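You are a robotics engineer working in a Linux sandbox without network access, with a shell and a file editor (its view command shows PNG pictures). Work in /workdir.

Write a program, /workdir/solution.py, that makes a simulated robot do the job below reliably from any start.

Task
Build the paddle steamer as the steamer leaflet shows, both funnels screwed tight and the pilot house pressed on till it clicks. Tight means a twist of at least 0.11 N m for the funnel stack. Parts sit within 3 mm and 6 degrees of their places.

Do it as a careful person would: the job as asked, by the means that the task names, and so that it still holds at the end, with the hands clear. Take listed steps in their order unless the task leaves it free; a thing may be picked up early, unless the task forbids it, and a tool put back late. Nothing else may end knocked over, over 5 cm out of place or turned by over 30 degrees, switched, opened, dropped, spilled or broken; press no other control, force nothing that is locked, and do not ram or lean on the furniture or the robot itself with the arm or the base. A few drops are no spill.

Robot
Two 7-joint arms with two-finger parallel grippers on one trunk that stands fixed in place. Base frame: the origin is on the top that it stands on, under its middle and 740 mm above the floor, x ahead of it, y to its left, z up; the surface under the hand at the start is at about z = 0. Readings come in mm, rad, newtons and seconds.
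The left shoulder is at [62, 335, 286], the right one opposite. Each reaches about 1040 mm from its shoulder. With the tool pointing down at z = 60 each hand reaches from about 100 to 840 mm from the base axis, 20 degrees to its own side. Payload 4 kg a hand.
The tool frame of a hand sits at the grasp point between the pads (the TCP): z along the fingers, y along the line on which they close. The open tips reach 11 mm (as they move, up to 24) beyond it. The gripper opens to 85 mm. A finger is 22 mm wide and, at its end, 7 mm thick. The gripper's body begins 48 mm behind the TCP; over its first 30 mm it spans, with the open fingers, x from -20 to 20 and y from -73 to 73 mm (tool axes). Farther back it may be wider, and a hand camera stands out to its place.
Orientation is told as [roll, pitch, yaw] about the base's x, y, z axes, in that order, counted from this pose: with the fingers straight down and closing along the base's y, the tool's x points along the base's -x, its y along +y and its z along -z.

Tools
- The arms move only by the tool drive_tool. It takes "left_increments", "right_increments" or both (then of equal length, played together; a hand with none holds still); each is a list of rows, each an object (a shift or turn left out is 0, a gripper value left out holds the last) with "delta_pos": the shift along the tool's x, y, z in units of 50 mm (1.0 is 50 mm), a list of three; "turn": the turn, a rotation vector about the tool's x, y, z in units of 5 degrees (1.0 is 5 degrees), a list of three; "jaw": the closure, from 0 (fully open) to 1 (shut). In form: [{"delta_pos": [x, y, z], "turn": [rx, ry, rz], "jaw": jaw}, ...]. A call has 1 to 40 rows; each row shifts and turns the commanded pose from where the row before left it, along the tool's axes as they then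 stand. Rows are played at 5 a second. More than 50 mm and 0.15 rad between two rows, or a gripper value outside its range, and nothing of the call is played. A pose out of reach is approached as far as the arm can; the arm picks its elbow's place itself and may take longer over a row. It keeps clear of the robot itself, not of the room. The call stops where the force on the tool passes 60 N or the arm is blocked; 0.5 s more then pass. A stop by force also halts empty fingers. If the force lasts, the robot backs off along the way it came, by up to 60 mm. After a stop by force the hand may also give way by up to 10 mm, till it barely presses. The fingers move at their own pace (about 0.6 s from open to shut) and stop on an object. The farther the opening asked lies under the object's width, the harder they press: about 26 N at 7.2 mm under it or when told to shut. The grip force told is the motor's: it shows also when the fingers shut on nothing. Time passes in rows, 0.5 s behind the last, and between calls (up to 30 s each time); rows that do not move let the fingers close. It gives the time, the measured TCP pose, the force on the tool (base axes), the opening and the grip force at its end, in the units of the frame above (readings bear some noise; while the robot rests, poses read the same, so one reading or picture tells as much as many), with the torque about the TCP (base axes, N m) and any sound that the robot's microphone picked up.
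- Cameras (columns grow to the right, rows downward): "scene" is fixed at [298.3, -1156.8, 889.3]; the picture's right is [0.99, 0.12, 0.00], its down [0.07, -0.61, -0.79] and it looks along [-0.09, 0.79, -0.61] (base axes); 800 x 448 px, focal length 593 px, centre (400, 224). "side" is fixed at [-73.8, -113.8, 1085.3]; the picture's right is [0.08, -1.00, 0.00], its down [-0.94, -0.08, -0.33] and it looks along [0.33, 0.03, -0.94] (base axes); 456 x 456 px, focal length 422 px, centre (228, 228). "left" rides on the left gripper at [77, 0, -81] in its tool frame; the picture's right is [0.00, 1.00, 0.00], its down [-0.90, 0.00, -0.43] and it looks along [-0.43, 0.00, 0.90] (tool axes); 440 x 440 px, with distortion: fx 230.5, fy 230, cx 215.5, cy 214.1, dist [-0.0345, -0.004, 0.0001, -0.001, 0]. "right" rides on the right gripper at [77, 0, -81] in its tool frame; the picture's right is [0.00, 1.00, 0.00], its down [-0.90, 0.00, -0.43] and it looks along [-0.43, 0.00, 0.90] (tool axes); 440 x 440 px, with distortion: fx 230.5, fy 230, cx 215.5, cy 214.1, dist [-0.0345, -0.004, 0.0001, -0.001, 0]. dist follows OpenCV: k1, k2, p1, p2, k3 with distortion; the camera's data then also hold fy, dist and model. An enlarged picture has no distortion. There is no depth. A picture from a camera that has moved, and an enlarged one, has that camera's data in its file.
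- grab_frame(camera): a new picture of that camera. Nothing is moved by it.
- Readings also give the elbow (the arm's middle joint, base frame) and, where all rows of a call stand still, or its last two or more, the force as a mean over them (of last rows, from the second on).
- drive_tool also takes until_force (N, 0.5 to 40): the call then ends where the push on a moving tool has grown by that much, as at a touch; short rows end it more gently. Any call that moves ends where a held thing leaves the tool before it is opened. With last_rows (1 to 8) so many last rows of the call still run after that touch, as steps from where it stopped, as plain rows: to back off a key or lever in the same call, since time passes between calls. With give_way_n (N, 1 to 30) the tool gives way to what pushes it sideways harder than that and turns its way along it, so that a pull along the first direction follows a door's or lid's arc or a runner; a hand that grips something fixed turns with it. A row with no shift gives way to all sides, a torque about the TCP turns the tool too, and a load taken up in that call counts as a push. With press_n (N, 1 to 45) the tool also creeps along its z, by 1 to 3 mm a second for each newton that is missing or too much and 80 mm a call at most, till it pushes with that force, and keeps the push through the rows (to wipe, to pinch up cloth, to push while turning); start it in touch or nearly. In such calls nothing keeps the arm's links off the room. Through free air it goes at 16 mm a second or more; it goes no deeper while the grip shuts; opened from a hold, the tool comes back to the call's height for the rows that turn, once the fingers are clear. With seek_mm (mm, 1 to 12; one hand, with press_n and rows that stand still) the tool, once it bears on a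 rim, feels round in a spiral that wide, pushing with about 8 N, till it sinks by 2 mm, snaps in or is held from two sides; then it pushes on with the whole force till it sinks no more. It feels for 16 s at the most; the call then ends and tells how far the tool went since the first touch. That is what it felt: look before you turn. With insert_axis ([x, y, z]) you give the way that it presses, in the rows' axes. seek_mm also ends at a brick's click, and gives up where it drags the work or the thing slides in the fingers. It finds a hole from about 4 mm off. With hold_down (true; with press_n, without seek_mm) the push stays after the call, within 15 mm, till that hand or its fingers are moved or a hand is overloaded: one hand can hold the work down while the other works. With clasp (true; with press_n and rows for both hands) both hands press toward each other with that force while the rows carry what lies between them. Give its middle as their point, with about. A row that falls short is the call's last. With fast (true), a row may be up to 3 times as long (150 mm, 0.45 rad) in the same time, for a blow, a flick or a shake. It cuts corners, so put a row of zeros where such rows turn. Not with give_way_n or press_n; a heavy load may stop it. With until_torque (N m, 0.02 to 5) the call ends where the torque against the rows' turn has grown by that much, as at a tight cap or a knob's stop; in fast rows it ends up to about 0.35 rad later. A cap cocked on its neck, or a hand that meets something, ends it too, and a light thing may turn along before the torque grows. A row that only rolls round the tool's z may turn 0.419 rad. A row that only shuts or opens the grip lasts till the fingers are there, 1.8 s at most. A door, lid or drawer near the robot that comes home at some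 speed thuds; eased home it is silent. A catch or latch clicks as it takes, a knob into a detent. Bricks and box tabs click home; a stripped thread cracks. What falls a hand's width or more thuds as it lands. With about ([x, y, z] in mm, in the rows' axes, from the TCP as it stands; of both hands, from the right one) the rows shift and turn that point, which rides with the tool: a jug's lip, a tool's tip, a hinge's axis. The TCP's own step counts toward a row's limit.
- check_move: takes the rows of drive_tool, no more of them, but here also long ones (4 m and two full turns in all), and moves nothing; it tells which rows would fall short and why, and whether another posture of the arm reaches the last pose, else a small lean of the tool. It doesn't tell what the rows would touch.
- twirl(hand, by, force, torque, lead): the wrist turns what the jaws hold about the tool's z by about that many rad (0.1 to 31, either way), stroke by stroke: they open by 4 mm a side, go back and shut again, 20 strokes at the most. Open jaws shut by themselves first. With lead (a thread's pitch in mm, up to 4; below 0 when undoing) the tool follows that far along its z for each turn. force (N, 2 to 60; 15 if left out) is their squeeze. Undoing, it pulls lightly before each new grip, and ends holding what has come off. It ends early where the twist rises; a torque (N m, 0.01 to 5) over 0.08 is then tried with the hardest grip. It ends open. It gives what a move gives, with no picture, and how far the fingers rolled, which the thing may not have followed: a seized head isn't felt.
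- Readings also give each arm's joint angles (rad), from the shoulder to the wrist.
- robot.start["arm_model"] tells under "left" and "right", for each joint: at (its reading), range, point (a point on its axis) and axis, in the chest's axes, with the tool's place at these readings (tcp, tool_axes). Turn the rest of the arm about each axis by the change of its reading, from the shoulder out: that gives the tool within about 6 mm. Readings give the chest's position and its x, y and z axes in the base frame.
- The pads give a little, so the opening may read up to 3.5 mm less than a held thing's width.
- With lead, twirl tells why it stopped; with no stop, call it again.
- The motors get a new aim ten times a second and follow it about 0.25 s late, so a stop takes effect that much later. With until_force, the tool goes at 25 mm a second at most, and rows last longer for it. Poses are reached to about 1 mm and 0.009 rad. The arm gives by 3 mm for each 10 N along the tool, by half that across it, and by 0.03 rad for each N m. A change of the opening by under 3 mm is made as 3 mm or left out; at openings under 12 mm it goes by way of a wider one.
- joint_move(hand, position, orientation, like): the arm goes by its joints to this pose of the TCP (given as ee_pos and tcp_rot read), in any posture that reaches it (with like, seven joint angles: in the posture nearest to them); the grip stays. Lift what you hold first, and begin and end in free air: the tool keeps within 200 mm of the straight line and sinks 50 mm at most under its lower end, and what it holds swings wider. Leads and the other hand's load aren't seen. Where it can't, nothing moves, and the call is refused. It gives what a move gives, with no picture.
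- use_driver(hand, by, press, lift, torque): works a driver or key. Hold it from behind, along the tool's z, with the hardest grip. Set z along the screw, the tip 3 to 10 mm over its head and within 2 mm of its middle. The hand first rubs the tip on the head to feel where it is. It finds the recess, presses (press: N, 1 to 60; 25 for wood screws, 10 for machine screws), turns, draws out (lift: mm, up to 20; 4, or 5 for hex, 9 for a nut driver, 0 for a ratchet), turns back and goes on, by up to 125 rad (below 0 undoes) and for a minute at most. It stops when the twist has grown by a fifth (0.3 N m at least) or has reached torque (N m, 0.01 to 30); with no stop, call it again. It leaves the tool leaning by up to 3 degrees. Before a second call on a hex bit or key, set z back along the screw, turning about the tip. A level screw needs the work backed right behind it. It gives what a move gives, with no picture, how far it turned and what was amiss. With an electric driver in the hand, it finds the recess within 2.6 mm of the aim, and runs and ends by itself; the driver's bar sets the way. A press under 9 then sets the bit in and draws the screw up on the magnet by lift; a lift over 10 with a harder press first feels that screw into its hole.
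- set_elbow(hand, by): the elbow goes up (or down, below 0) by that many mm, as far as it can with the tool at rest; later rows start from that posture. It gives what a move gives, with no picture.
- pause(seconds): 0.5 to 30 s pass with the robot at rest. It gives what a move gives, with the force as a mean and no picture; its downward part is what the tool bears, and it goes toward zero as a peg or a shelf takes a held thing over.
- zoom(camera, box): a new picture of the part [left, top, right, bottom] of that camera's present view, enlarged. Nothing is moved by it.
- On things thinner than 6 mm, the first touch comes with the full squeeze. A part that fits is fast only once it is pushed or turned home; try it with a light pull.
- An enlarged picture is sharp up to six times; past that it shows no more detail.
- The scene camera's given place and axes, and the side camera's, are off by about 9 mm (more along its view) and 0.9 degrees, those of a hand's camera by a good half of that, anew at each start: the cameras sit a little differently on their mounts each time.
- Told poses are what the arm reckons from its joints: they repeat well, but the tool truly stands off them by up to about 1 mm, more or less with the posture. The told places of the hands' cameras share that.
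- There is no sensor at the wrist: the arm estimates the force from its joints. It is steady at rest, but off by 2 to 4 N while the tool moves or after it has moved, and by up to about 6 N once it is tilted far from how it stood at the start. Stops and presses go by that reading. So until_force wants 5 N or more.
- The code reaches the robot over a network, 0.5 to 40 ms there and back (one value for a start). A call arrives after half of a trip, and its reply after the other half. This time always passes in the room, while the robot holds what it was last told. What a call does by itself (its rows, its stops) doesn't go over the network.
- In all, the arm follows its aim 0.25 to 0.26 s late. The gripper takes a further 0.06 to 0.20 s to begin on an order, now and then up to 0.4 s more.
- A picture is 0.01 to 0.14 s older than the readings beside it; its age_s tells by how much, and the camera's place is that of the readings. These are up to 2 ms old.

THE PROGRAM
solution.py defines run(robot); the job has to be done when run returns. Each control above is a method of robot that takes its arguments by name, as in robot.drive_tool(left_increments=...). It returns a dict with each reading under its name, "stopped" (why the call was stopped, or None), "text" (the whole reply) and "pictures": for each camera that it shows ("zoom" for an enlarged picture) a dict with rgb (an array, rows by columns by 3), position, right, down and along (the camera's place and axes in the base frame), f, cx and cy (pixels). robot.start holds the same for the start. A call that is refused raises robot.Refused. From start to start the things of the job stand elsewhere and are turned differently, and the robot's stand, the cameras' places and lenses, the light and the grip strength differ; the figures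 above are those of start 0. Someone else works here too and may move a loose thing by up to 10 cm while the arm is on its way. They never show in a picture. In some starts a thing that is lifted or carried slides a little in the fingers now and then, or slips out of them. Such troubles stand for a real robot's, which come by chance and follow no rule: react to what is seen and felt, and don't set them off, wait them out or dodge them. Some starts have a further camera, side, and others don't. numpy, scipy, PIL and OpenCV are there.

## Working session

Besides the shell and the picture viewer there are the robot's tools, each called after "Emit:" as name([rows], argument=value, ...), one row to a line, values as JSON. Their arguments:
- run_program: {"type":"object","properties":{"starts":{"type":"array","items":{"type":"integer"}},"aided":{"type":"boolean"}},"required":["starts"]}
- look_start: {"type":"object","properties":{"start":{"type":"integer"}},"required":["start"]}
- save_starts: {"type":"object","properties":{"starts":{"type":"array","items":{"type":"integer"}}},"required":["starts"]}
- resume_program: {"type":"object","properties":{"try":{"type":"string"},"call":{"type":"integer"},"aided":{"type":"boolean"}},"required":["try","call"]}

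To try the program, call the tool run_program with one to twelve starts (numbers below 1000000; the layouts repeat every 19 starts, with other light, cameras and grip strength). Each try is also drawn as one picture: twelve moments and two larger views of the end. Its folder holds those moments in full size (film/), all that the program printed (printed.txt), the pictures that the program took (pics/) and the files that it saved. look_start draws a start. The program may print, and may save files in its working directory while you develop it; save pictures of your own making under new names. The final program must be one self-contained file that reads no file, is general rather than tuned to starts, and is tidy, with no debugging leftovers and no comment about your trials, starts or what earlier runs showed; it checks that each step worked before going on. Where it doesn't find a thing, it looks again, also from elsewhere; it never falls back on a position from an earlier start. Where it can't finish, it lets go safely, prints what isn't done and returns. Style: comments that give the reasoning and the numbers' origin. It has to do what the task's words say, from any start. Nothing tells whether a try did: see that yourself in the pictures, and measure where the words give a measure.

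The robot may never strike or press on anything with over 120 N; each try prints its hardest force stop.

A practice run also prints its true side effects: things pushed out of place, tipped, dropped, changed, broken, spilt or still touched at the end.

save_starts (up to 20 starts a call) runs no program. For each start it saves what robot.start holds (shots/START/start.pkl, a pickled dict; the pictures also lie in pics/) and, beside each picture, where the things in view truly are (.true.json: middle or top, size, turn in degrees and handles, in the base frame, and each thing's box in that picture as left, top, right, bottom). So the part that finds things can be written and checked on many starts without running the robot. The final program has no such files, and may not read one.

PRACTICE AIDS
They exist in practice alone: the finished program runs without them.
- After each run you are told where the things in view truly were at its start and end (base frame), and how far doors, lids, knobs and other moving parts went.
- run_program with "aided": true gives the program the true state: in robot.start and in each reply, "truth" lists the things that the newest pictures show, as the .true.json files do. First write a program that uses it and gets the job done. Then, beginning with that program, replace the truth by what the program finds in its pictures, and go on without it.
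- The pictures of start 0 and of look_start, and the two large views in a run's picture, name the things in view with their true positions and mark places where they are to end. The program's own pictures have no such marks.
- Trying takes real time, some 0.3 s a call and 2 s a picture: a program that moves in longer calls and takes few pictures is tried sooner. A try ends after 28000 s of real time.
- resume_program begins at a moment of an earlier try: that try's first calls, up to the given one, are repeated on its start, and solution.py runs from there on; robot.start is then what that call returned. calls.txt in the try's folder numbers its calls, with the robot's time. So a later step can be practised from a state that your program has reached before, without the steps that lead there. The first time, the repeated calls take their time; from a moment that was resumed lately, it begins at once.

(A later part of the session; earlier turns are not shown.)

```bash
cd /workdir && wc -l src/* && cat src/i_build.py
```

```text
   171 src/a_geometry.py
   172 src/b_shape.py
   190 src/c_parts.py
   292 src/d_vision.py
   326 src/e_arm.py
   228 src/f_world.py
   183 src/g_plan.py
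   214 src/h_eyes.py
   483 src/i_build.py
  2259 total

# ----------------------------------------------------------------------------------------------
# Handling: taking a part, and putting it down on the table or on its seat.
# ----------------------------------------------------------------------------------------------

TOUCH = 8.0  # N; the force reading is off by up to 4 N in motion


class Handler(Scout):

    def over(self, arm, tools, width, costs=0.0, but=None):
        """Goes high over the best of these tool poses, in a posture that serves for the stroke down to it."""
        if not len(tools):
            raise NoWay("the part is held the wrong way for that")
        q, more = stroke_costs(arm, tools, np.full(len(tools), width), self.solids(arm, but), self.top)
        return self.go(arm, risen(tools, arm.balls, self.top), costs + more + slant_cost(tools), q)

    def lower(self, arm, tool, gap=None):
        """Over a tool pose and down to it, through what should be free air. Close to its own shoulder the arm
        feels up to 15 N that aren't there, so a stop counts only if a firmer try ends at the same height."""
        last, force = np.inf, 1.5 * TOUCH
        while self.drive(arm, pose([*tool[:2, 3], arm.aim[2, 3]], tool[:3, :3]), tool, step=5, gap=gap,
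                         until_force=force):
            if last - arm.tool[2, 3] < 2:
                raise Trouble(f"the {arm.name} hand met something on its way down")
            last, force = arm.tool[2, 3], 2.5 * TOUCH
        if norm(arm.tool[:3, 3] - tool[:3, 3]) > 8:
            raise NoWay(f"the {arm.name} arm fell short")

    def confirm(self, thing, views, fresh, sure=True):
        """Brings a thing's pose up to date with fresh views, which join the earlier ones unless it has been
        moved since. If it can't be made out any more, it is lost, or (not sure) taken to be in the dark."""
        kind, others = self.guise(thing)
        shape, others = kind.shape, solids_of(others)
        if paint_seen(shape, thing.pose, fresh, others)[0].sum() < 0.03 * shape.areas.sum():
            return  # it is hidden
        turns = kind.alike[:1 if thing is self.hull else None]
        if views:
            self.track(thing, views + fresh, 4, turns)
            if fit(shape, thing.pose, fresh, 0.9, others, belief(thing.pose, 0.2, 0.002))[1] > 0.45:
                return views.extend(fresh)
        if sure:
            if not self.track(thing, fresh, 6, turns):
                thing.lost = True
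                raise Trouble(f"the {thing.kind.name} is not where it was")
            views[:] = fresh

    def reach(self, plan):
        """Brings the open jaws round a thing. It is looked at from high up, from just over it and from
        between the jaws, as it may be moved at any time."""
        arm, thing, planned = plan.arm, plan.thing, plan.thing.pose
        self.over(arm, planned[None] @ plan.tool, plan.width, but=thing)
        for stage in range(3):
            self.confirm(thing, thing.views, self.snap(arm, thing.corners, 8 if stage else 20), stage < 2)
            thing.pose = nearest(thing.kind, thing.pose, planned)
            tool, change = thing.pose @ plan.tool, difference(thing.pose, planned)
            gap, cost = opening(tool[None], plan.width, self.solids(arm, thing))
            if norm(change[:3]) > 20 or norm(change[3:]) > 0.2 or cost[0] == np.inf:
                raise Trouble(f"the {thing.kind.name} lies otherwise than was thought")
            if stage == 0:
                self.lower(arm, risen(tool, hand_balls(gap[0]), thing.corners[:, 2].max() + 12 - HEADROOM), gap=gap[0])
            elif norm(difference(tool, arm.aim)[:3]) > 1.5:
                self.lower(arm, tool, gap=gap[0])
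        thing.views = []

    def pick_up(self, plan):
        arm, thing = plan.arm, plan.thing
        self.reach(plan)
        gap = arm.gap
        self.jaws(arm, 0)
        if not max(plan.width - 5, 1) < arm.gap < plan.width + 2:  # the pads give by up to 3.5 mm
            self.jaws(arm, gap)
            raise Trouble(f"the jaws did not close well on the {thing.kind.name}")
        arm.held, arm.grip, arm.width = thing, inverse(arm.tool) @ thing.pose, plan.width
        self.check_grip(arm)
        self.drive(arm, shifted(arm.aim, 15 * Z), step=5)
        self.rise(arm)

    def check_grip(self, arm):
        """Measures how the part sits in the hand. Across the pads it goes with the fingers. One view can't tell
        its distance well, so along the pads the old grip stands unless the part has plainly slid (most likely
        downwards) or swung."""
        shape, old, axes = arm.held.kind.shape, arm.tool @ arm.grip, arm.tool[:3, :3]
        views = self.snap(arm, apply(old, shape.corners), 10, held_hides=False)
        pads, others = arm.tool @ pose((tip_reach(arm.width) - 8) * Z), solids_of(self.standing())
        shown = paint_seen(shape, old, views, others)[0].sum() + 1

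        def best(T, moves, span, prior):
            found = []
            for start in pads @ pose(moves[:, :3], rot(Y, moves[:, 3])) @ inverse(pads) @ T:
                new, share = fit(shape, start, views, span, others, prior)
                change = difference(new @ inverse(T) @ pads, pads) / [2.5, 2.5, 5, 0.12, 0.12, 0.12]
                # A pose that would hide most of the part fits anything, so that counts against it.
                share *= min(1, 0.3 + paint_seen(shape, new, views, others)[0].sum() / shown)
                found.append(Sighting(share - 0.01 * change @ change, new))
            return better(*found)

        merit, T = best(old, np.outer([0, -1.5, 1.5], [0, 1, 0, 0]), 1.5, belief(old, [0.6, 2, 0.6], 0.02, axes))
        if merit < 0.9:
            moves = np.array([(0, 0, slide, turn) for slide in range(-8, 13, 4) for turn in (0, -0.2, 0.2)])
            prior = belief(T, [2, 2, 4], 0.1)[1] + belief(T, [9, 2, 9], [0.02, 9, 0.02], axes)[1]
            T = better(Sighting(merit + 0.06, T), best(T, moves, 2.5, (T, prior))).pose
        arm.grip = inverse(arm.tool) @ T

    def let_go(self, arm, width):
        gap = opening(arm.tool[None], width, self.solids(arm))[0][0]
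        thing, arm.held = arm.held, None
        self.put(thing, arm.tool @ arm.grip)
        self.jaws(arm, gap)

    def feel_down(self, arm, tool, entry):
        """Down to 4 mm under a tool pose, or till a touch; gives the height left. A stop comes 0.25 s late,
        so the rows are 1 mm long where a touch is to be expected: round the entry, and at the end."""
        for _ in range(4):
            heights = [arm.aim[2, 3] - tool[2, 3]]
            while heights[-1] > -4:
                heights.append(heights[-1] - (4 if 7 < heights[-1] < entry - 5 else 1))
            self.drive(arm, *shifted(tool, np.outer(heights, Z)), step=5, until_force=TOUCH)
            left = arm.tool[2, 3] - tool[2, 3]
            if left < 2 or left > heights[0] - 1:  # otherwise the touch may have been a false one
                break
        return left

    def push(self, arm, force, rows, **options):
        """Presses straight down through the rows."""
        self.rows(arm, rows, press_n=force, insert_axis=(-arm.tool[2, :3]).tolist(), **options)
        arm.aim = arm.tool

    def slide(self, plan):
        """Pushes a part along with the shut finger tips, or draws it: they hold it better than the table does."""
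        arm, thing, way = plan.arm, plan.thing, plan.goal[:3, 3] - plan.thing.pose[:3, 3]
        self.reach(plan)
        thing.pose, thing.lost = plan.goal, True
        if len(flat_top(thing)):
            self.push(arm, TOUCH, [{}] * 8 + [{"delta_pos": (way @ arm.tool[:3, :3] / 50 / 14).tolist()}] * 14)
        else:
            self.drive(arm, shifted(arm.aim, way), step=5, until_force=2 * TOUCH)
            self.drive(arm, shifted(arm.aim, -8 * unit(way)))

    def set_down(self, arm, planned=None):
        """Stands the held part where that was planned, else on a free spot: as upright as the grip allows,
        or just as it hangs. If it has slid up between the fingers, their tips touch down first."""
        thing = arm.held

        def landing(goals):
            floors = apply(goals, thing.kind.shape.corners)[..., 2].min(-1)
            return risen(goals @ inverse(arm.grip), finger_balls(arm.width), floors + 1 - HEADROOM)

        choices = (free_places(thing, ups, self.standing(), self.room, self.arms)
                   for ups in (*thing.kind.rests, [-arm.grip[2, :3]]))
        for goals, costs in itertools.chain([] if planned is None else [(planned[None], np.zeros(1))], choices):
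            tools = landing(goals)
            keep = (tilt(tools) < 68) & (np.abs(tools[:, 2, 1]) < 0.55)
            costs = costs + self.rng.uniform(0, 1, len(costs))  # a second try is to take another spot
            with contextlib.suppress(NoWay):
                goal = goals[keep][self.over(arm, tools[keep], arm.width, costs[keep])]
                break
        else:
            raise Trouble(f"there is no free place for the {thing.kind.name}")
        for height in (25, 8):
            self.check_grip(arm)
            self.lower(arm, shifted(landing(goal), height * Z))
        self.feel_down(arm, shifted(landing(goal), -2 * Z), 0)
        self.let_go(arm, 2 * FLAG_TIP if thing.kind is FLAGSTAFF else arm.width)

    def side_look(self, arm, base):
        """The held part hides its seat from right above, so the hand first goes aside for a look."""
        high, posture = arm.aim, arm.joints
        tools = shifted(high, np.concatenate([ANY_TURN[::3, 0] * way for way in (60, 110)]))
        points = base.corners[::3]
        screen, seen = hand_screen(arm.gap) + arm.held.kind.shape.solids.at(arm.grip), []
        for tool in tools:
            p = apply(inverse(tool @ CAMERA_MOUNT), points)
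            eye = (tool @ CAMERA_MOUNT)[:3, 3]
            seen.append((~screen.at(tool).hide(eye, points) & (np.abs(p[:, :2]).max(1) < 0.85 * p[:, 2])).mean())
        views = []
        with contextlib.suppress(NoWay):
            self.go(arm, tools, norm(difference(tools, high)[:, :3]) / 100 - 5 * np.array(seen))
            self.confirm(base, views, self.snap(arm, base.corners, 12))
            self.travel(arm, arm.follow(posture, high))
        return views

    def fit_on(self, arm, seat):
        """Lines the held part up over its seat and lowers it there."""
        kind = arm.held.kind
        seats = seat @ kind.seatings
        tools = self.hull.pose @ seats @ inverse(arm.grip)
        keep = (tilt(tools) < 55) & (np.abs(tools[:, 2, 1]) < 0.55)
        # The wrist is wound back for a funnel, whose thread has to take before the fingers first open.
        rolls = np.nan_to_num(arm.solve(tools[keep], np.zeros(keep.sum()))[:, 6]) * arm.roll_sign
        seat = seats[keep][self.over(arm, tools[keep], arm.width, np.abs(rolls + 1.5) * (kind is FUNNEL))]
        views = self.side_look(arm, self.hull)
        for height in (kind.entry + 6, kind.entry + 3):
            self.check_grip(arm)
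            self.confirm(self.hull, views, self.snap(arm, self.hull.corners, 8))
            goal = self.hull.pose @ seat
            if kind is HOUSE:  # its peg is on the roof, which has some play on the posts
                roof = next(part for part in self.things if part.kind is ROOF)
                self.track(roof, views + self.snap(arm, roof.corners, 8), 3)
                goal = roof.pose @ inverse(roof.seat) @ seat
            tool = goal @ inverse(arm.grip)
            self.lower(arm, shifted(tool, height * Z))
        enough = kind.entry - 1.5 if kind is FUNNEL else 2
        left = self.feel_down(arm, tool, kind.entry)
        if left > enough:
            self.push(arm, 10, [{}] * 3, seek_mm=5)
            left = self.feel_down(arm, pose([*arm.aim[:2, 3], tool[2, 3]], tool[:3, :3]), kind.entry)
        self.check_grip(arm)
        if (arm.tool @ arm.grip)[2, 3] - goal[2, 3] > enough + 0.5:
            raise Trouble(f"the {kind.name} stuck over its seat")
        # Across the pads the fingers give; otherwise a funnel has to be on the axis that the wrist turns about.
        if kind is FUNNEL and (abs(apply(arm.grip, 45 * Z[None])[0, 0]) > 2.5 or tilt(arm.grip) > 4.5):
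            raise NoWay("the funnel is held off the wrist's axis")


# ----------------------------------------------------------------------------------------------
# Building.
# ----------------------------------------------------------------------------------------------

TIGHT = 0.11  # N m, from the task
SNUG = 0.05  # N m; the steamer's own weight holds it against about 0.12 before it turns on the table


class Builder(Handler):

    def choose(self, planner, thing, goals, costs, *more):
        """The better arm's plan. Changing arms takes time, so the parked one has to be clearly better."""
        plans = [planner(arm, thing, goals, costs + (np.abs(arm.joints - PARKED).max() < 0.2), self.solids(arm, thing),
                         self.top, self.rng, *more) for arm in self.arms if len(goals)]
        return min(filter(None, plans), key=lambda plan: plan.cost, default=None)

    def onward(self, thing, seat):
        """A plan that stands a part more nearly upright, or else takes it straight to its seat."""
        kind = thing.kind
        rank = rest_of(kind, thing.pose)[0]
        for ups in kind.rests[:rank]:
            if plan := self.choose(best_plan, thing, *free_places(thing, ups, self.standing(), self.room, self.arms)):
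                return plan
        goals = self.hull.pose @ seat @ kind.seatings
        most_tilt = 62 if rank else 47, 1 if kind is FUNNEL else 47
        plan = self.choose(best_plan, thing, goals, np.zeros(len(goals)), most_tilt)
        return plan and plan._replace(goal=None)

    def shift(self, thing):
        """Plans that move a part as it lies, each to another place or heading."""
        thing.pose = tidied(thing.kind, thing.pose)
        ups = thing.kind.rests[rest_of(thing.kind, thing.pose)[0]]
        goals, costs = free_places(thing, ups, self.standing(), self.room, self.arms)
        while plan := self.choose(best_plan, thing, goals, costs):
            yield plan
            change = difference(goals, plan.goal)
            costs = costs + np.where(norm(change[:, 3:]) < 0.8, np.where(norm(change[:, :3]) < 60, np.inf, 1), 0)

    def plan(self, thing, seat):
        """Onward if that can be done. Else the part is first moved to where it can be done, or a loose part
        that is in the way of the fingers is moved off, or it is slid out from where it can't be held."""
        thing.pose = start = tidied(thing.kind, thing.pose)
        if plan := self.onward(thing, seat):
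            return plan
        shifts = 0
        for shifts, plan in enumerate(itertools.islice(self.shift(thing), 12), 1):
            thing.pose = tidied(thing.kind, plan.goal)
            helps, thing.pose = self.onward(thing, seat), start
            if helps:
                return plan
        ends = thing.solids + thing.kind.shape.solids.at(self.hull.pose @ seat)
        gaps = {other: ends.clearance(other.corners, reach=80).min() for other in self.standing(thing)
                if other.kind.pinches and (other.seat is None or other.kind is FLAGSTAFF)}
        for other in (other for other in sorted(gaps, key=gaps.get) if gaps[other] < 80):
            other.lost = True  # to see how it would go without it
            helps, other.lost = self.onward(thing, seat) or (not shifts and any(self.shift(thing))), False
            for plan in self.shift(other) if helps else ():
                other.seat = None
                return plan
        solids = self.room + self.arms[0].column + self.arms[1].column + solids_of(self.standing(thing))
        if plan := not shifts and self.choose(best_slide, thing, *slide_ways(thing, solids)):
            return plan
        thing.lost = True  # perhaps it was not seen rightly
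        raise Trouble(f"there is no room to take hold of the {thing.kind.name}")

    def offset(self, thing, seat):
        """How far a part is off its seat: sideways and upwards in mm, leaning and turned in degrees.
        The wheel is free to spin."""
        change = difference(nearest(thing.kind, inverse(self.hull.pose) @ thing.pose, seat), seat)
        lean = norm(change[3:5] * [1, thing.kind is not WHEEL])
        return norm(change[:2]), change[2], np.degrees(lean), np.degrees(abs(change[5]))

    def in_place(self, thing, seat, height=2.5):
        """Within the task's 3 mm and 6 degrees, less a little for the error of the fit. What has clicked
        can't be bettered, so it is given all of that."""
        aside, up, lean, turn = self.offset(thing, seat)
        return not thing.lost and aside < 2.5 and -5 < up < height and lean < 5 and turn < (6 if thing.fast else 4.5)

    def wrench(self, arm, start, degrees):
        """One stroke with the hardest grip, worth about 0.01 N m a degree till the pads slip; gives the twist
        that the funnel then bears. The hand pushes meanwhile, so that the table holds the steamer better than the
        pads do. The torque reading drifts as the arm moves, so the twist is taken from its fall when they open."""
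        gap = arm.gap
        for _ in range(2):  # the first move after a push sinks by as much as the arm gave
            arm.aim = arm.tool
            self.drive(arm, start)
        self.jaws(arm, 0)
        self.push(arm, 0.27 * arm.squeeze, [{}] * 4 + [{"turn": [0, 0, degrees / 15]}] * 3 + [{}] * 2)
        loaded = arm.moment[2]
        self.rows(arm, [{"jaw": closure(gap)}] + [{}] * 4)
        arm.aim = arm.tool
        return loaded - arm.moment[2]

    def tighten(self, arm, funnel):
        """Runs the funnel between the jaws down its thread (three turns), and then wrenches it tight, gently at
        first so as not to strip it. The twist is read to about 0.03 N m, so two strokes have to show that much
        more than is asked, or one stroke three times that much."""
        arm.held, twists = None, [0, 0]
        for _ in range(4):
            reply = self.call(arm, "twirl", hand=arm.name, by=31.0, force=15, torque=SNUG, lead=THREAD_PITCH)
            arm.aim = arm.tool
            start = arm.tool @ pose(axes=rot(Z, min(arm.high[6] - 0.7 - arm.joints[6] * arm.roll_sign, 0)))
            for stroke, degrees in enumerate((6, 6, 12, 12, 12, 12) if reply["stopped"] else ()):
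                twists.append(self.wrench(arm, start, degrees))
                funnel.twist = max(twists)
                funnel.fast = max(sorted(twists)[-2] - 0.03, funnel.twist - 0.09) > TIGHT
                if funnel.fast:
                    return
                if stroke > 1 and max(twists[-2:]) < SNUG:  # it is still running down
                    break
        funnel.fast = sorted(twists)[-2] > TIGHT

    def press(self, house):
        """Presses on the house's roof with the shut finger tips, harder and harder till it clicks.
        In the grip it would slide at about 17 N."""
        tools = pose(apply(house.pose, 30 * Z[None])[0] + tip_reach(0) * Z, ANY_TURN @ TOOL_DOWN)
        for arm in sorted(self.arms, key=lambda arm: norm(arm.tool[:3, 3] - house.middle)):
            with contextlib.suppress(NoWay):
                tool = tools[self.over(arm, tools, 0, but=house)]
                break
        else:
            raise Trouble("neither hand gets over the pilot house")
        self.confirm(self.hull, [], self.snap(arm, self.hull.corners, 8))
        self.inspect(house, self.snap(arm, house.corners, 8))
        if house.lost or norm(house.middle[:2] - tool[:2, 3]) > 4:
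            raise Trouble("the pilot house is not where it was")
        self.lower(arm, shifted(tool, 8 * Z), gap=0)
        self.feel_down(arm, tool, 0)
        for force in (15, 25, 35, 45):
            self.push(arm, force, [{}] * 6)
            if self.clicked:
                break
        else:  # the reading may be 4 N too high, and press_n goes no higher; the arm gives by 3 mm for 10 N
            self.drive(arm, shifted(arm.aim, -16 * Z), step=1)
        house.fast = self.clicked
        self.drive(arm, shifted(arm.aim, 40 * Z), gap=40)
        return arm

    def inspect(self, thing, views):
        """Fits a part that should be on its seat. The wheel may have spun."""
        kind, others = thing.kind, solids_of(self.standing(thing))
        starts = thing.pose @ kind.alike[:None if kind is WHEEL else 1]
        fits = (fit(kind.shape, start, views, span, others, belief(start, 1.5, 0.04))
                for start in starts for span in (3, 1.5))
        merit, T = better(*(sighting(kind, T, share, views, others) for T, share in fits))
        thing.pose, thing.lost = T if merit else thing.pose, not merit

    def examine(self, parts, views=()):
        """Fits the steamer, which may have been moved, and these parts on it."""
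        def look():
            border = max(60, 20 + parts[0].kind.shape.radius)
            return self.two_views(np.mean([part.middle for part in parts], 0), 230, border)

        views = views or look()
        try:
            self.confirm(self.hull, [], views)
        except Trouble:
            self.regain(self.hull)
            views = look()
        for part in parts:
            self.inspect(part, views)

    def look_over(self, arm, thing):
        """Looks at a part that has just been let go, from where the hand is and from higher up."""
        views = self.snap(arm, thing.corners, 8)
        self.rise(arm)
        self.examine([thing], views + self.snap(arm, thing.corners, 8) + self.snap(arm, self.hull.corners, 8))

    def advance(self, thing, seat, give_up_grip):
        """Takes one part a stage further towards being built in."""
        kind, arm = thing.kind, next((arm for arm in self.arms if arm.held), None)
        guided = not arm and self.in_place(thing, seat, kind.entry)
        if arm and (give_up_grip or arm.held is not thing):
            return self.set_down(arm)
        if thing.fast:  # it must not be pulled at; it can only have been seen wrongly
            thing.lost = True
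            return None
        if kind is HOUSE and guided:
            return self.look_over(self.press(thing), thing)
        if not arm:
            plan = self.plan(thing, seat)
            arm, self.clicked = plan.arm, False
            arm.tried.append(plan.thing.pose @ plan.tool)
            if not plan.width:
                return self.slide(plan)
            if kind is FUNNEL and guided and plan.goal is None:
                self.reach(plan)
            else:
                self.pick_up(plan)
            if plan.goal is not None:
                return self.set_down(arm, plan.goal)
        if arm.held:
            self.fit_on(arm, seat)
        if kind is FUNNEL:
            thing.pose = self.hull.pose @ seat
            self.tighten(arm, thing)
        else:
            thing.fast = kind is HOUSE and self.clicked
            self.let_go(arm, arm.width)
        return self.look_over(arm, thing)

    def build_in(self, kind, seat):
        """One step of the leaflet. Whatever goes wrong, it goes on from where the part then is.
        Tells whether anything had to be looked for."""
        thing = min((thing for thing in self.things if thing.kind is kind and thing.seat is None), key=lambda t: t.lost)
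        misses, sought = 0, False
        for _ in range(30):
            try:
                held = any(arm.held for arm in self.arms)
                thing.lost |= misses > 2 and not held  # it may have been seen wrongly
                for lost in (self.hull, thing):
                    if lost.lost:
                        sought, misses = True, misses * held
                        self.regain(lost)
                if not held and self.in_place(thing, seat) and thing.fast == (kind in (FUNNEL, HOUSE)):
                    thing.seat = seat
                    self.put(self.hull, self.hull.pose)
                    return sought
                self.advance(thing, seat, misses > 2)
                misses = 0
            except NoWay:
                misses = 3
            except (Trouble, ValueError):  # the latter from a fit that had too little to go on
                misses += 1
        raise Hopeless(f"the {kind.name} could not be built in")

    def steps_left(self):
        return [(kind, seat) for kind, seat in STEPS if not any(part.seat is seat for part in self.things)]

    def review(self):
        """The barrels, the wheel and the flagstaff only lie in their seats, and may have been jogged out."""
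        for kinds in ((WHEEL,), (BARREL, FLAGSTAFF)):
            if parts := [thing for thing in self.things if thing.kind in kinds and thing.seat is not None]:
                self.examine(parts)
            for part in parts:
                if not self.in_place(part, part.seat):
                    part.seat = None

    def build(self):
        """Always takes the first step that is still open. The steamer is looked over at the end, and
        whenever a part may have fallen on it."""
        for _ in range(len(STEPS) + 6):
            if self.build_in(*self.steps_left()[0]) or not self.steps_left():
                persist(self.review)
            if not self.steps_left():
                return
        raise Hopeless("parts keep coming out of their seats")

    def clear_away(self):
        """Puts down what a hand still holds, and takes both hands out of the way."""
        for arm in self.arms:
            for _ in range(3):
                with contextlib.suppress(Trouble):
                    if arm.held:
                        self.set_down(arm)
                    self.park(arm)


def run(robot):
    builder = Builder(robot)
    try:
        persist(builder.survey)
        builder.build()
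        twists = " and ".join(f"{thing.twist:.2f}" for thing in builder.things if thing.kind is FUNNEL)
        print(f"The steamer is built: the funnels bore {twists} N m, and the pilot house clicked.")
    except Exception as trouble:  # whatever the cause, the hands are still to let go and move clear
        print(f"Stopped: {trouble}. Not built in: {', '.join(kind.name for kind, _ in builder.steps_left())}.")
    builder.clear_away()
```

```bash
cd /workdir && cat src/e_arm.py src/f_world.py
```

```text
# ----------------------------------------------------------------------------------------------
# The robot: kinematics, the room that it takes up, and its moves.
# ----------------------------------------------------------------------------------------------

TOOL_DOWN = np.diag([-1.0, 1.0, -1.0])  # the tool's axes at roll = pitch = yaw = 0
CAMERA_MOUNT = pose([77, 0, -81], np.c_[Y, unit(np.array([-0.9, 0, -0.43])), unit(np.array([-0.43, 0, 0.9]))])
FULL_OPEN = 85.0
SWIVELS = rad([0, -20, 20, -42, 42, -68, 68])  # the elbow's places to choose from; 0 is straight up
PARKED = np.array([0, -0.5, 0, 1.1, 0, 1.5, 0])  # folded up above its own foot, out of the other's way
LIMIT_MARGIN = 0.09  # rad kept from every joint's end


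class Trouble(Exception):
    """A step did not go as planned; the caller looks again and tries anew."""


class NoWay(Trouble):
    """The arm can't get where it is wanted."""


class Hopeless(Exception):
    """Trying again is of no use."""


def persist(action):
    """Gives an action three tries."""
    for _ in range(2):
        with contextlib.suppress(Trouble):
            return action()
    return action()


def closure(gap):
    return float(np.clip(1 - gap / FULL_OPEN, 0, 1))


def tip_reach(gap):
    """How far the finger tips stand beyond the TCP: they swing on 57 mm links, from 11 mm (open) to 24."""
    return 24 - 57.15 + np.sqrt(57.15 ** 2 - (np.asarray(gap) / 2 - 5.3) ** 2)


def finger_balls(gap):
    """Rows (x, y, z, radius) in the tool frame. A pad is 22 x 37 mm and 7 thick at its end, 13 farther up."""
    tip, rows = tip_reach(gap), []
    for side in (-1, 1):
        for x in (-11, 0, 11):
            rows += [(x, side * (gap / 2 + y), tip, 0) for y in (0, 7)]
            rows += [(x, side * (gap / 2 + y), tip - z, 0) for y in (0, 13) for z in (7, 17, 27, 36)]
        rows += [(x, side * (gap / 2 + 3.5), tip - 3.5, 3.5) for x in (-5.5, 5.5)]
        rows += [(x, side * (gap / 2 + 6.5), tip - z, 6.5) for x in (-4.5, 4.5) for z in (12, 22, 32)]
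        knuckle, elbow = np.array([side * (gap / 2 + 16), tip - 49]), np.array([side * (48 + gap / 8), -62 - gap / 8])
        rows += [(x, *(knuckle + (elbow - knuckle) * t), 14) for x in (-5, 5) for t in (0, 0.5, 1)]
    return np.array(rows, float)


# Palm, gripper body and wrist, plug box, camera with its bracket, and the wrist's housing.
BODY_BALLS = np.array([(x, y, -54.5, 6.5) for x in (-13.5, 0, 13.5) for y in (-13, 0, 13)]
                      + [(0, y, -73, 20) for y in (-20, 0, 20)]
                      + [(0, 0, z, 40) for z in (-112, -140, -175, -210, -250)]
                      + [(-40, 0, -88, 22), (-40, 0, -104, 22), (81, 0, -95, 24), (50, 0, -110, 15),
                         (58, 22, -165, 32), (58, -22, -165, 32)], float)
LINK_RADII = np.array([52, 52, 52, 60, 70, 55, 48, 45, 48, 58.0])  # five balls on each of upper arm and forearm


def hand_balls(gap):
    return np.vstack([finger_balls(gap), BODY_BALLS])


def hand_screen(gap, play=3.0):
    """The hand as its own camera sees it. The two fingers may stand off to one side together, by up to 2.5 mm."""
    tip = tip_reach(gap)
    screen = block([-23, -42, -100], [23, 42, -46])
    for side in (-1, 1):
        for x, inner, outer, z0, z1 in ((12, -play, 17, -38, 0.7), (20, -4, 34, -62, -36), (20, -30, 36, -90, -56)):
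            ys = sorted([side * max(gap / 2 + inner, min(gap / 2 - play, 8)), side * (gap / 2 + outer)])
            screen += block([-x, ys[0], tip + z0], [x, ys[1], tip + z1])
    return screen


class Arm:
    """One arm: its model from robot.start, its latest readings and its camera's calibration."""

    def __init__(self, start, name):
        self.name = name
        model = start["arm_model"][name]
        points = np.vstack([model["point"], model["tcp"]])
        axes, tool = unit(np.array(model["axis"])), np.array(model["tool_axes"]).T
        for i in reversed(range(7)):  # turn the model back to all joints at zero: the arm stands straight up
            back = rot(axes[i], -model["at"][i])
            points[i + 1:] = (points[i + 1:] - points[i]) @ back.T + points[i]
            axes[i + 1:], tool = axes[i + 1:] @ back.T, back @ tool
        self.points, self.axes, self.tool_axes = points + start["chest position"], np.round(axes), np.round(tool)
        self.low, self.high = np.array(model["range"]).T
        self.shoulder = np.array([*self.points[0, :2], self.points[1, 2]])
        self.side = np.sign(self.shoulder[1])
        self.roll_sign = self.axes[6] @ self.tool_axes[:, 2]  # how the last joint turns the tool about its z
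        self.foot = rod(self.shoulder * [1, 1, 0], self.shoulder, 50)
        self.column = self.foot + rod(self.shoulder - 70 * Z, self.shoulder + 50 * Z, 72)
        self.camera_error, self.balance = np.zeros(6), np.ones(3)
        self.held = self.grip = self.width = None  # the thing in the hand, its pose in the tool frame, its width there
        self.tried = []  # the tool poses in which it has gone for things
        lens = start["pictures"][name]
        self.focal, self.centre, self.picture_size = lens["f"], np.array([lens["cx"], lens["cy"]]), len(lens["rgb"])
        self.read(start)
        self.aim = self.tool  # the commanded pose; rows count from it, and the tool scatters round it by 0.3 mm

    def read(self, reply):
        if self.name + "_ee_pos" in reply:
            turn = Rotation.from_euler("xyz", reply[self.name + "_tcp_rot"]).as_matrix()
            self.tool = pose(reply[self.name + "_ee_pos"], turn @ TOOL_DOWN)
            self.joints = np.array(reply[self.name + "_joint angles"], float)
            self.gap = float(np.clip(reply[self.name + "_finger_gap"], 0, FULL_OPEN))
            self.squeeze = float(reply[self.name + "_finger_force"])
            self.moment = np.array(reply[self.name + "_moment"], float)

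    def forward(self, q):
        """A point on each joint, the joints' axes and the tool's pose."""
        turn, points, axes = np.eye(3), [np.broadcast_to(self.points[0], q.shape[:-1] + (3,))], []
        for i in range(7):
            turn = turn @ rot(self.axes[i], q[..., i])
            axes.append(turn @ self.axes[i])
            points.append(points[-1] + turn @ (self.points[i + 1] - self.points[i]))
        return np.stack(points[:7], -2), np.stack(axes, -2), pose(points[7], turn @ self.tool_axes)

    def solve(self, tool, swivel):
        """Joint angles in closed form, leaving out the links' few mm of side offset. NaN: out of reach."""
        upper, fore, hand = np.diff(self.points[[1, 3, 5, 7], 2])
        line = tool[..., :3, 3] - hand * tool[..., :3, 2] - self.shoulder
        length, line = norm(line), unit(line)
        bend = np.arccos(np.clip((length ** 2 - upper ** 2 - fore ** 2) / (2 * upper * fore), -1, 1))
        lift = np.arctan2(fore * np.sin(bend), upper + fore * np.cos(bend))[..., None]
        aside = unit(np.cross(Z, line))
        out = np.cos(swivel)[..., None] * np.cross(line, aside) + np.sin(swivel)[..., None] * aside
        z, y = line * np.cos(lift) + out * np.sin(lift), np.cross(out, line)
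        shoulder = np.stack([np.cross(y, z), y, z], -1)
        wrist = np.swapaxes(shoulder @ rot(Y, bend), -1, -2) @ tool[..., :3, :3] @ self.tool_axes.T
        signs = self.axes.sum(1)

        def angles(m, joints):  # z-y-z angles; of the two solutions the one whose first joint is turned less
            t = np.stack([np.arctan2(m[..., 1, 2], m[..., 0, 2]), np.arccos(np.clip(m[..., 2, 2], -1, 1)),
                          np.arctan2(m[..., 2, 1], -m[..., 2, 0])], -1)
            flip = np.abs(t[..., :1]) > np.where(t[..., 1:2] > 0.6, 2.4, np.pi / 2)
            return np.where(flip, wrap(t * [1, -1, 1] + [np.pi, 0, np.pi]), t) * signs[joints]

        bend = np.where(bend > 0.25, bend, np.nan) + 0 * swivel
        return np.concatenate([angles(shoulder, slice(0, 3)), bend[..., None], angles(wrist, slice(4, 7))], -1)

    def follow(self, q, tool, steps=5):
        """The posture near q that puts the tool at a pose (damped least squares)."""
        for _ in range(steps):
            points, axes, now = self.forward(q)
            rows = np.concatenate([np.cross(axes, now[..., None, :3, 3] - points) / 300, axes], -1)
            error = difference(tool, now) / [300, 300, 300, 1, 1, 1]
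            normal = np.swapaxes(rows, -1, -2) @ rows + 1e-4 * np.eye(6)
            q = q + np.clip((rows @ np.linalg.solve(normal, error[..., None]))[..., 0], -0.4, 0.4)
        return q

    def slack(self, q):
        return np.minimum(q - self.low, self.high - q).min(-1)

    def link_balls(self, points):
        t = np.linspace(0.2, 1, 5)[:, None]
        return np.concatenate([points[..., [k], :] * (1 - t) + points[..., [k + 2], :] * t for k in (1, 3)], -2)

    def links(self, q):
        p = self.forward(q)[0]
        return self.column + rod(p[1], p[3] + 60 * unit(p[3] - p[1]), 72) + rod(p[3], p[5] + 55 * unit(p[5] - p[3]), 62)

    def body(self, q):
        """The whole arm, as an obstacle for the other one."""
        p, _, tool = self.forward(q)
        return (self.links(q) + rod(p[5], tool[:3, 3] - 130 * tool[:3, 2], 52)
                + (block([-58, -55, -200], [102, 55, -72]) + block([-22, -75, -90], [22, 75, 24])).at(tool))

    @property
    def balls(self):
        """The hand with what it holds."""
        load = apply(self.grip, self.held.kind.shape.corners[::5]) if self.held else np.zeros((0, 3))
        return np.vstack([hand_balls(self.gap), np.c_[load, np.zeros(len(load))]])

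    def hand_clearance(self, tool, balls, solids):
        return (solids + self.column).clearance(apply(tool, balls[:, :3]), balls[:, 3]).min(-1)

    def link_clearance(self, q, solids):
        """Clearance of upper arm and forearm from the solids, and of the hand from its own upper arm."""
        points, _, tool = self.forward(q)
        links = self.link_balls(points)
        own = norm(apply(tool, BODY_BALLS[:, :3])[..., None, :] - links[..., None, :5, :])
        own = (own - BODY_BALLS[:, 3:] - LINK_RADII[:5]).min((-1, -2))
        return np.minimum(solids.clearance(links, LINK_RADII).min(-1), own)

    def postures(self, strokes, solids, start=None):
        """For each stroke (tool poses along a short straight move) the best posture at its first pose, and
        a cost that counts joint travel, swivel and nearness to limits; infinite where there is none."""
        start = self.joints if start is None else start
        q = self.solve(strokes[:, None], SWIVELS[:, None])
        with np.errstate(invalid="ignore"):
            slack = self.slack(q).min(-1)
            good = (slack > LIMIT_MARGIN) & (np.abs(q - q[:, :, :1]).max((-1, -2)) < 1.0)
        cost = np.full(good.shape, np.inf)
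        if good.any():
            room = self.link_clearance(q[good], solids).min(-1)
            travel = np.abs(q[:, :, 0] - np.reshape(start, (-1, 1, 7)))[good].max(-1)
            straight_wrist = np.maximum(0.35 - np.abs(q[good][..., 5]).min(-1), 0)
            cost[good] = np.where(room > 15, 0.25 * travel + 0.3 * np.abs(SWIVELS * good)[good] + 3 * straight_wrist
                                  + 3 * np.maximum(0.3 - slack[good], 0) + (40 - np.minimum(room, 40)) / 50, np.inf)
        best, rows = cost.argmin(1), np.arange(len(strokes))
        return q[rows, best, 0], cost[rows, best]

    def route(self, goal, solids, rng):
        """Postures to pass, with straight lines in joint space between them, or None."""
        balls = self.balls

        def clearance(q):
            return np.minimum(self.link_clearance(q, solids), self.hand_clearance(self.forward(q)[2], balls, solids))

        ends = np.array([self.joints, goal])
        end_room, known = clearance(ends), {}

        def free(a, b):
            if (a.tobytes(), b.tobytes()) not in known:
                q = np.linspace(a, b, int(np.abs(a - b).max() / 0.035) + 3)
                # Ask for 25 mm, but less close to an end that has less itself.
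                wanted = np.minimum(25, (end_room - 2 + 40 * np.abs(q[:, None] - ends).max(-1)).min(-1))
                known[a.tobytes(), b.tobytes()] = bool((clearance(q) > wanted).all())
            return known[a.tobytes(), b.tobytes()]

        def stops(q, count):
            """The tool drawn up or back, the arm folded, and some postures at random on the way to that."""
            tool = self.forward(q)[2]
            back = [shifted(tool, way) for way in (60 * Z, 150 * Z, -90 * tool[:3, 2], [-80, 0, 200])]
            heading = np.arctan2(*(tool[:3, 3] - self.shoulder)[1::-1]) * self.axes[0, 2]
            folded = np.array([[turn, -0.2, 0, 1.75, 0, 1.3, q[6]] for turn in (heading, 0)] + [[*PARKED[:6], q[6]]])
            chance = q + (folded[1] - q) * rng.uniform(0.1, 1, (count, 1)) + rng.normal(0, 0.2, (count, 7))
            found = [*self.follow(np.tile(q, (4, 1)), np.array(back), 8), *folded, *chance]
            return [[]] + [[stop] for stop in found if self.slack(stop) > LIMIT_MARGIN]

        for count in (0, 15):
            pairs = itertools.product(stops(self.joints, count), stops(goal, count))
            routes = [[self.joints, *a, *b, goal] for a, b in pairs]
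            for route in sorted(routes, key=lambda r: (np.abs(np.diff(r, axis=0)).max(1) + 0.3).sum()):
                legs = list(zip(route, route[1:]))
                if all(free(a, b) for a, b in legs[::2] + legs[1::2]):
                    return route[1:]
        return None


class Robot:
    """The robot's controls, with poses in the base frame."""

    def __init__(self, robot):
        self.robot = robot
        self.arms = [Arm(robot.start, name) for name in ("left", "right")]
        self.clicked = False  # a catch has been heard to take

    def other(self, arm):
        return self.arms[arm is self.arms[0]]

    def call(self, arm, control, **arguments):
        try:
            reply = getattr(self.robot, control)(**arguments)
        except self.robot.Refused as refusal:
            raise NoWay(f"{control} was refused: {refusal}") from None
        arm.read(reply)
        self.clicked |= any(sound in str(reply.get("heard")) for sound in ("click", "snap"))
        if reply["stopped"] or norm(arm.aim[:3, 3] - arm.tool[:3, 3]) > 2.5:
            arm.aim = arm.tool
        if arm.held and arm.gap < max(arm.width - 6, 1):
            thing, arm.held = arm.held, None
            thing.pose, thing.lost = arm.tool @ arm.grip, True
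            raise Trouble(f"the {thing.kind.name} slipped out of the fingers")
        return reply

    def swing_to(self, arm, goal):
        """Along a straight line in joint space. Long lines go in parts, so that joint_move, which keeps
        the tool near a straight line in space, has no cause to take another way. A line that it
        refuses is tried in shorter parts."""
        last = 20
        for _ in range(24):
            q = np.linspace(arm.joints, goal, 21)
            path = arm.forward(q)[2][:, :3, 3]
            while last > 2 and (norm(path[:last + 1] - np.linspace(path[0], path[last], last + 1)).max() > 110
                                or path[:last + 1, 2].min() < min(path[0, 2], path[last, 2]) - 30):
                last -= 2
            tool = arm.forward(q[last])[2]
            angles = Rotation.from_matrix(tool[:3, :3] @ TOOL_DOWN).as_euler("xyz")
            try:
                reply = self.call(arm, "joint_move", hand=arm.name, position=tool[:3, 3].tolist(),
                                  orientation=angles.tolist(), like=q[last].tolist())
            except NoWay:
                if last < 2:
                    raise
                last = 2 * last // 3
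                continue
            if reply["stopped"] or norm(arm.tool[:3, 3] - tool[:3, 3]) > 6:
                raise Trouble(f"the {arm.name} arm was stopped on its way: {reply['stopped']}")
            arm.aim = tool
            if last == 20:
                return
            last = 20
        raise NoWay(f"the {arm.name} arm got stuck on its way")

    def rows(self, arm, rows, **options):
        return self.call(arm, "drive_tool", **{arm.name + "_increments": rows}, **options)

    def drive(self, arm, *tools, step=20.0, gap=None, **options):
        """Straight through the given tool poses, by step mm a row. Tells whether it was stopped."""
        path = [arm.aim]
        for tool in tools:
            start, change = path[-1], difference(tool, path[-1])
            count = int(max(norm(change[:3]) / step, norm(change[3:]) / 0.1)) + 1
            path += [nudged(start, change * (k + 1) / count) for k in range(count)]
        rows = [{"delta_pos": (move[:3, 3] / 50).tolist(),
                 "turn": (Rotation.from_matrix(move[:3, :3]).as_rotvec(degrees=True) / 5).tolist()}
                for move in inverse(path[:-1]) @ path[1:]]
        if gap is not None:
            rows[0]["jaw"] = closure(gap)
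        for first in range(0, len(rows), 40):
            arm.aim = path[min(first + 40, len(rows))]
            if self.rows(arm, rows[first:first + 40], **options)["stopped"]:
                return True
        return False

    def jaws(self, arm, gap):
        self.rows(arm, [{"jaw": closure(gap)}])

# ----------------------------------------------------------------------------------------------
# The world: the room round the table, and where the things on it lie.
# ----------------------------------------------------------------------------------------------

FAR = 3000
# The trunk between the arms: its foot, the plate on that, and the pole that leans back from it.
TRUNK = (block([-47, -47, 0], [47, 47, 85], True) + block([-115, -31, 78], [76, 31, 114])
         + rod(80 * Z, np.array([-200, 0, 800.0]), 38))


def room_solids(left, right, back, leaflets=()):
    """The table, a wall on the left and at the back, the saw table on the right (200 mm high with its
    boxes, more at its mitre gauge) and leaflets that lean back by 27 degrees."""
    solids = (TRUNK + block([-FAR, -FAR, -FAR], [FAR, FAR, 0]) + block([-FAR, left, 0], [FAR, FAR, FAR])
              + block([back, -FAR, 0], [FAR, FAR, FAR]) + block([-FAR, -FAR, 0], [FAR, right, 200])
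              + block([-FAR, -FAR, 0], [120, right - 30, 250]))
    for foot, half in leaflets:
        solids += block([0, -half, 0], [200, half, 300]).at(foot @ pose(axes=rot(Y, rad(27))))
    return solids


# Till the room has been seen: keep high above the table, and within what any stand of the robot leaves free.
UNSEEN_ROOM = room_solids(545, -440, 660, [(pose([440, 0, 0]), FAR)])


def measure_room(views):
    """The room, from a plan of the table top that is put together from the views."""
    cell = 2.0
    xs, ys = np.arange(130, 580, cell), np.arange(-800, 900, cell)
    ground = np.stack(np.meshgrid(xs, ys, [0], indexing="ij"), -1)[:, :, 0]
    plan = np.zeros((3, len(xs), len(ys)))
    for view in views:
        pixels, _ = view.project(ground)
        shows, paints = view.shows(pixels), view.paints[view.cells(pixels)]
        plan += np.array([paints[..., TABLE], paints[..., [WHITE, WOOD]].max(-1), np.ones(shows.shape)]) * shows
    green, paper = plan[:2] / np.maximum(plan[2], 1)
    strips = ys[ndimage.median_filter(green[xs < 430].mean(0), 7) > 0.35]
    if len(strips) * cell < 150:
        raise Trouble("the table's edges were not seen")
    # A leaflet's foot is a line 420 mm long, nearly along y, with paper behind it and none in front.
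    step = ndimage.correlate1d(paper, np.r_[-np.ones(3), 0, np.ones(3)] / 3, axis=0)
    step *= np.outer(xs > 380, (ys > strips.min()) & (ys < strips.max()))
    slopes = np.linspace(-0.08, 0.08, 21)
    lines = np.array([ndimage.uniform_filter1d(
        cv2.warpAffine(step, np.array([[1, 0, 0], [-slope, 1, slope * len(ys) / 2]]), step.shape[::-1]),
        int(420 / cell), axis=1, mode="constant") for slope in slopes])
    leaflets = []
    while lines.max() > 0.3:
        k, i, j = np.unravel_index(lines.argmax(), lines.shape)
        foot = [xs[i] + slopes[k] * (j - len(ys) / 2) * cell, ys[j], 0]
        leaflets.append((pose(foot, rot(Z, -slopes[k])), 235))
        lines[:, :, np.abs(ys - ys[j]) < 380] = 0
    back = max([foot[0, 3] + 190 for foot, _ in leaflets], default=600)
    return room_solids(strips.max() - 3, strips.min() - 3, back, leaflets)


class Thing:
    """A part or a board, and where it was last seen."""

    def __init__(self, kind, T):
        self.kind, self.pose = kind, T
        self.seat = None  # its pose in the hull's frame, once it is built in
        self.lost = False  # it is no longer where it was last seen
        self.fast = False  # it is screwed tight or has clicked
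        self.twist = 0.0  # the most that it has borne on its thread, in N m
        self.views = []  # those taken on the way to it, since it was last touched or lost

    @property
    def middle(self):
        return apply(self.pose, self.kind.shape.middle[None])[0]

    @property
    def corners(self):
        return apply(self.pose, self.kind.shape.corners)

    @property
    def solids(self):
        return self.kind.shape.solids.at(self.pose)


def solids_of(things):
    return sum((thing.solids for thing in things), Solids())


def showing(views, shape, T):
    """The views that have some of the shape in them."""
    return [view for view in views if view.shows(view.project(apply(T, shape.corners[::7]))[0], 6).mean() > 0.12]


def tidied(kind, T):
    """Of the poses that can't be told from T, the one whose z, and then whose x, points up most."""
    if kind.round:
        T = T @ pose(axes=rot(Z, np.arctan2(T[2, 1], T[2, 0]) * (abs(T[2, 2]) < 0.99)))
    same = T @ kind.same
    return same[(same[:, 2, 2] + 0.3 * same[:, 2, 0].round(1)).argmax()]


def nearest(kind, T, other):
    """Of the poses that can't be told from T, the one that is turned least from another pose."""
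    same = T @ kind.same
    T = same[norm(difference(same, other)[:, 3:]).argmin()]
    return T @ pose(axes=rot(Z, difference(other, T)[3:] @ T[:3, 2] * kind.round))


def on_table(T):
    """An upright pose, levelled and set on the table."""
    return pose(T[:3, 3] * [1, 1, 0], swing(T[:3, 2], Z) @ T[:3, :3])


def rest_of(kind, T):
    """The nearest way of resting: its quarter turns from upright, and T tipped onto it if that is near."""
    axes, middle = tidied(kind, T)[:3, :3], pose(kind.shape.middle)
    rank, up = max(((rank, axes @ up) for rank, ups in enumerate(kind.rests) for up in ups), key=lambda r: r[1][2])
    turn = swing(up, Z) if degrees_between(up, Z) < 25 else np.eye(3)
    return rank, pose((T @ middle)[:3, 3], turn @ T[:3, :3]) @ inverse(middle)


# A fit's merit is its share of edges found plus half its share of paint that matches. A true pose gets
# 1.1 to 1.5 from close by and less from afar; a wrong pose on the right part gets up to 0.85.
Sighting = collections.namedtuple("Sighting", "merit pose")
UNSEEN, POSSIBLE, LIKELY, SURE = Sighting(0.0, None), 0.78, 0.92, 1.08


def better(*sightings):
    return max(sightings, key=lambda sighting: sighting.merit)


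def sighting(kind, T, share, views, others):
    """How well a fitted pose is borne out. Short of a perfect outline, its main paint and any red have to
    show in their places; a narrow band or a flag blurs into what is behind it, so little is asked of those."""
    seen, matched = paint_seen(kind.shape, T, views, others)
    wrong = any(seen[paint] > 0.04 * seen.sum() and matched[paint] < least * seen[paint]
                for paint, least in ((kind.colour, 0.25), (RED, 0.1)))
    if seen.sum() < 0.02 * kind.shape.areas.sum() or (share < 0.9 and wrong):
        return UNSEEN
    merit = share + 0.5 * matched.sum() / seen.sum()
    if kind is ROOF and seen[WOOD] > 30 and matched[WOOD] < 0.1 * seen[WOOD]:  # only its peg tells which side is up
        merit -= 0.25
    return Sighting(merit, T) if merit > POSSIBLE else UNSEEN


def settle(kind, starts, views, others, room, span):
    """Fits a thing at rest from each of the starting poses, and gives the best sighting.
    Most things lie flat on the table, a board or its rails, so that fit is preferred to a free one."""
    shape, ground, small = kind.shape, room + others, kind.shape.radius < 45

    def sightings(start, span):
        near, (rank, level) = showing(views, shape, start), rest_of(kind, start)
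        corners = apply(level, shape.corners)
        # What is under its middle, give or take a little, bears it.
        under = corners.mean(0) * [1, 1, 0] + (LEVELS - 1)[:, None, None] * Z + QUARTERS[:, 0] * shape.radius / 8
        drop = corners[:, 2].min() - LEVELS[ground.clearance(under).min(1) < 0].max(initial=0) * bool(kind.pinches)
        flat, grounded = shifted(level, -drop * Z), abs(drop) < 10 or not kind.pinches
        # From above, a block looks much the same either way up; it is far more often upright.
        odds = (1.02, 1, 0.95)[rank]
        if near and grounded:
            prior = belief(flat, [20, 20, 0.7], [0.003, 0.003, 0.4])
            merit, T = sighting(kind, *fit(shape, flat, near, span, others, prior), near, others)
            yield Sighting(merit * odds * 1.02, T)
        leans = norm(difference(start, level)[3:]) > 0.06  # one view can't undo a wrong belief that it is level
        for guess in (level, start)[:1 + leans] if near and kind.pinches else ():
            T, share = fit(shape, start, near, span, others, belief(guess, 10, [0.03, 0.03, 0.3]), ground)
            # A small part can't stand at a slight lean.
            if not (grounded and rank == 0 and small and abs(T[2, 2]) > np.cos(rad(8)) and kind is not WHEEL):
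                merit, T = sighting(kind, T, share, near, others)
                yield Sighting(merit * odds, T)

    # Where the views can't tell two starts apart, the first one stands.
    best = better(UNSEEN, *(Sighting(merit * (0.985 if k else 1), T) for k, start in enumerate(starts)
                            for merit, T in sightings(start, span)))
    if 0 < best.merit < 1.4 and small:  # edges lie close on a small part, and may have been mixed up
        for start in shifted(best.pose, 1.5 * QUARTERS[:, 0]):
            best = better(best, *sightings(start, 2))
    return best


def plausible(kind, T, views, others):
    """A part that is mostly hidden, shows none of its red or hangs in the air could be fitted to much else."""
    shape, corners = kind.shape, apply(T, kind.shape.corners)
    seen, matched = paint_seen(shape, T, views, others)
    return (seen.sum() > 0.45 * paint_seen(shape, T, views, Solids())[0].sum()
            and max(view.shows(view.project(corners)[0]).mean() for view in views) > 0.4
            and (matched[RED] > 0.005 * seen.sum() or RED not in shape.colours)
            and (corners[:, 2].min() < LEVELS[-1] or others.clearance(corners).min() < 8))


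def tumbled(shape, T, views, others, rng):
    """A part that is propped on others may lie any way up, and its paint tells little more than where it is.
    So it is fitted from random turns about that place; about one in fifteen of them leads to the true pose."""
    middle, near = pose(shape.middle), showing(views, shape, T)
    starts = nudged(T @ middle, rng.normal(0, [3, 3, 3, 2, 2, 2], (60, 6))) @ inverse(middle)
    return max((fit(shape, start, near, 7, others, belief(start, 10, 0.5)) for start in starts), key=lambda f: f[1])[0]


def find(kind, views, known, room, rng):
    """Looks through the views for a thing of this kind that is none of the known ones."""
    shape, others, best = kind.shape, solids_of(known), UNSEEN

    def judge(poses):
        # Nothing reaches into the table or a wall, and few things lie higher than a board's rails.
        floor = (poses[:, 2, :3] @ shape.corners[::5].T).min(1) + poses[:, 2, 3]
        odd = np.maximum(-floor - 1, 0) / 10 + np.clip(floor - 17, 0, 10) / 100
        odd += 10 * (room.clearance(apply(poses, shape.middle[None])[:, 0]) < 1)
        return paint_match(shape, poses, views, masks) - odd * shape.areas.sum() / 4

    # First only against the table and the boards; then also against the foot of the leaflets, whose print can
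    # mislead; then also in front of known things of another colour; last in front of any.
    paints, twins = {kind.colour, *range(BLUE, PANE)}, [thing for thing in known if thing.kind is kind]
    for stage, hidden in enumerate([(known, paints, room, 3), (known, paints, room, 45),
                                    (known, {kind.colour}, room, 3), (twins, paints, room, 3)]):
        masks = [view.unexplained(*hidden) for view in views]
        poses = guesses(kind, views, masks, rng)
        poses = list(climb(shape, poses, judge, rng)[:3]) if len(poses) else []
        if stage == 2 and best.merit < LIKELY and kind.pinches and poses:
            poses.append(tumbled(shape, poses[0], views, others, rng))
        for T in poses:
            starts = [tidied(kind, T @ turn) for turn in kind.alike]
            found = settle(kind, starts, views, others, room, 2 + shape.radius / 20)
            if found.merit * 0.985 > best.merit and (not kind.pinches or plausible(kind, found.pose, views, others)):
                best = found
        if best.merit > SURE:
            break
    return best


# Large things are looked for first, so that their colours can't pass for a small one's.
KIT = [HULL, SALOON, DECK, BERTH, ROOF, WHEEL, TRAY, TRAY, HOUSE, FUNNEL, FUNNEL, BARREL, BARREL, FLAGSTAFF]
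```

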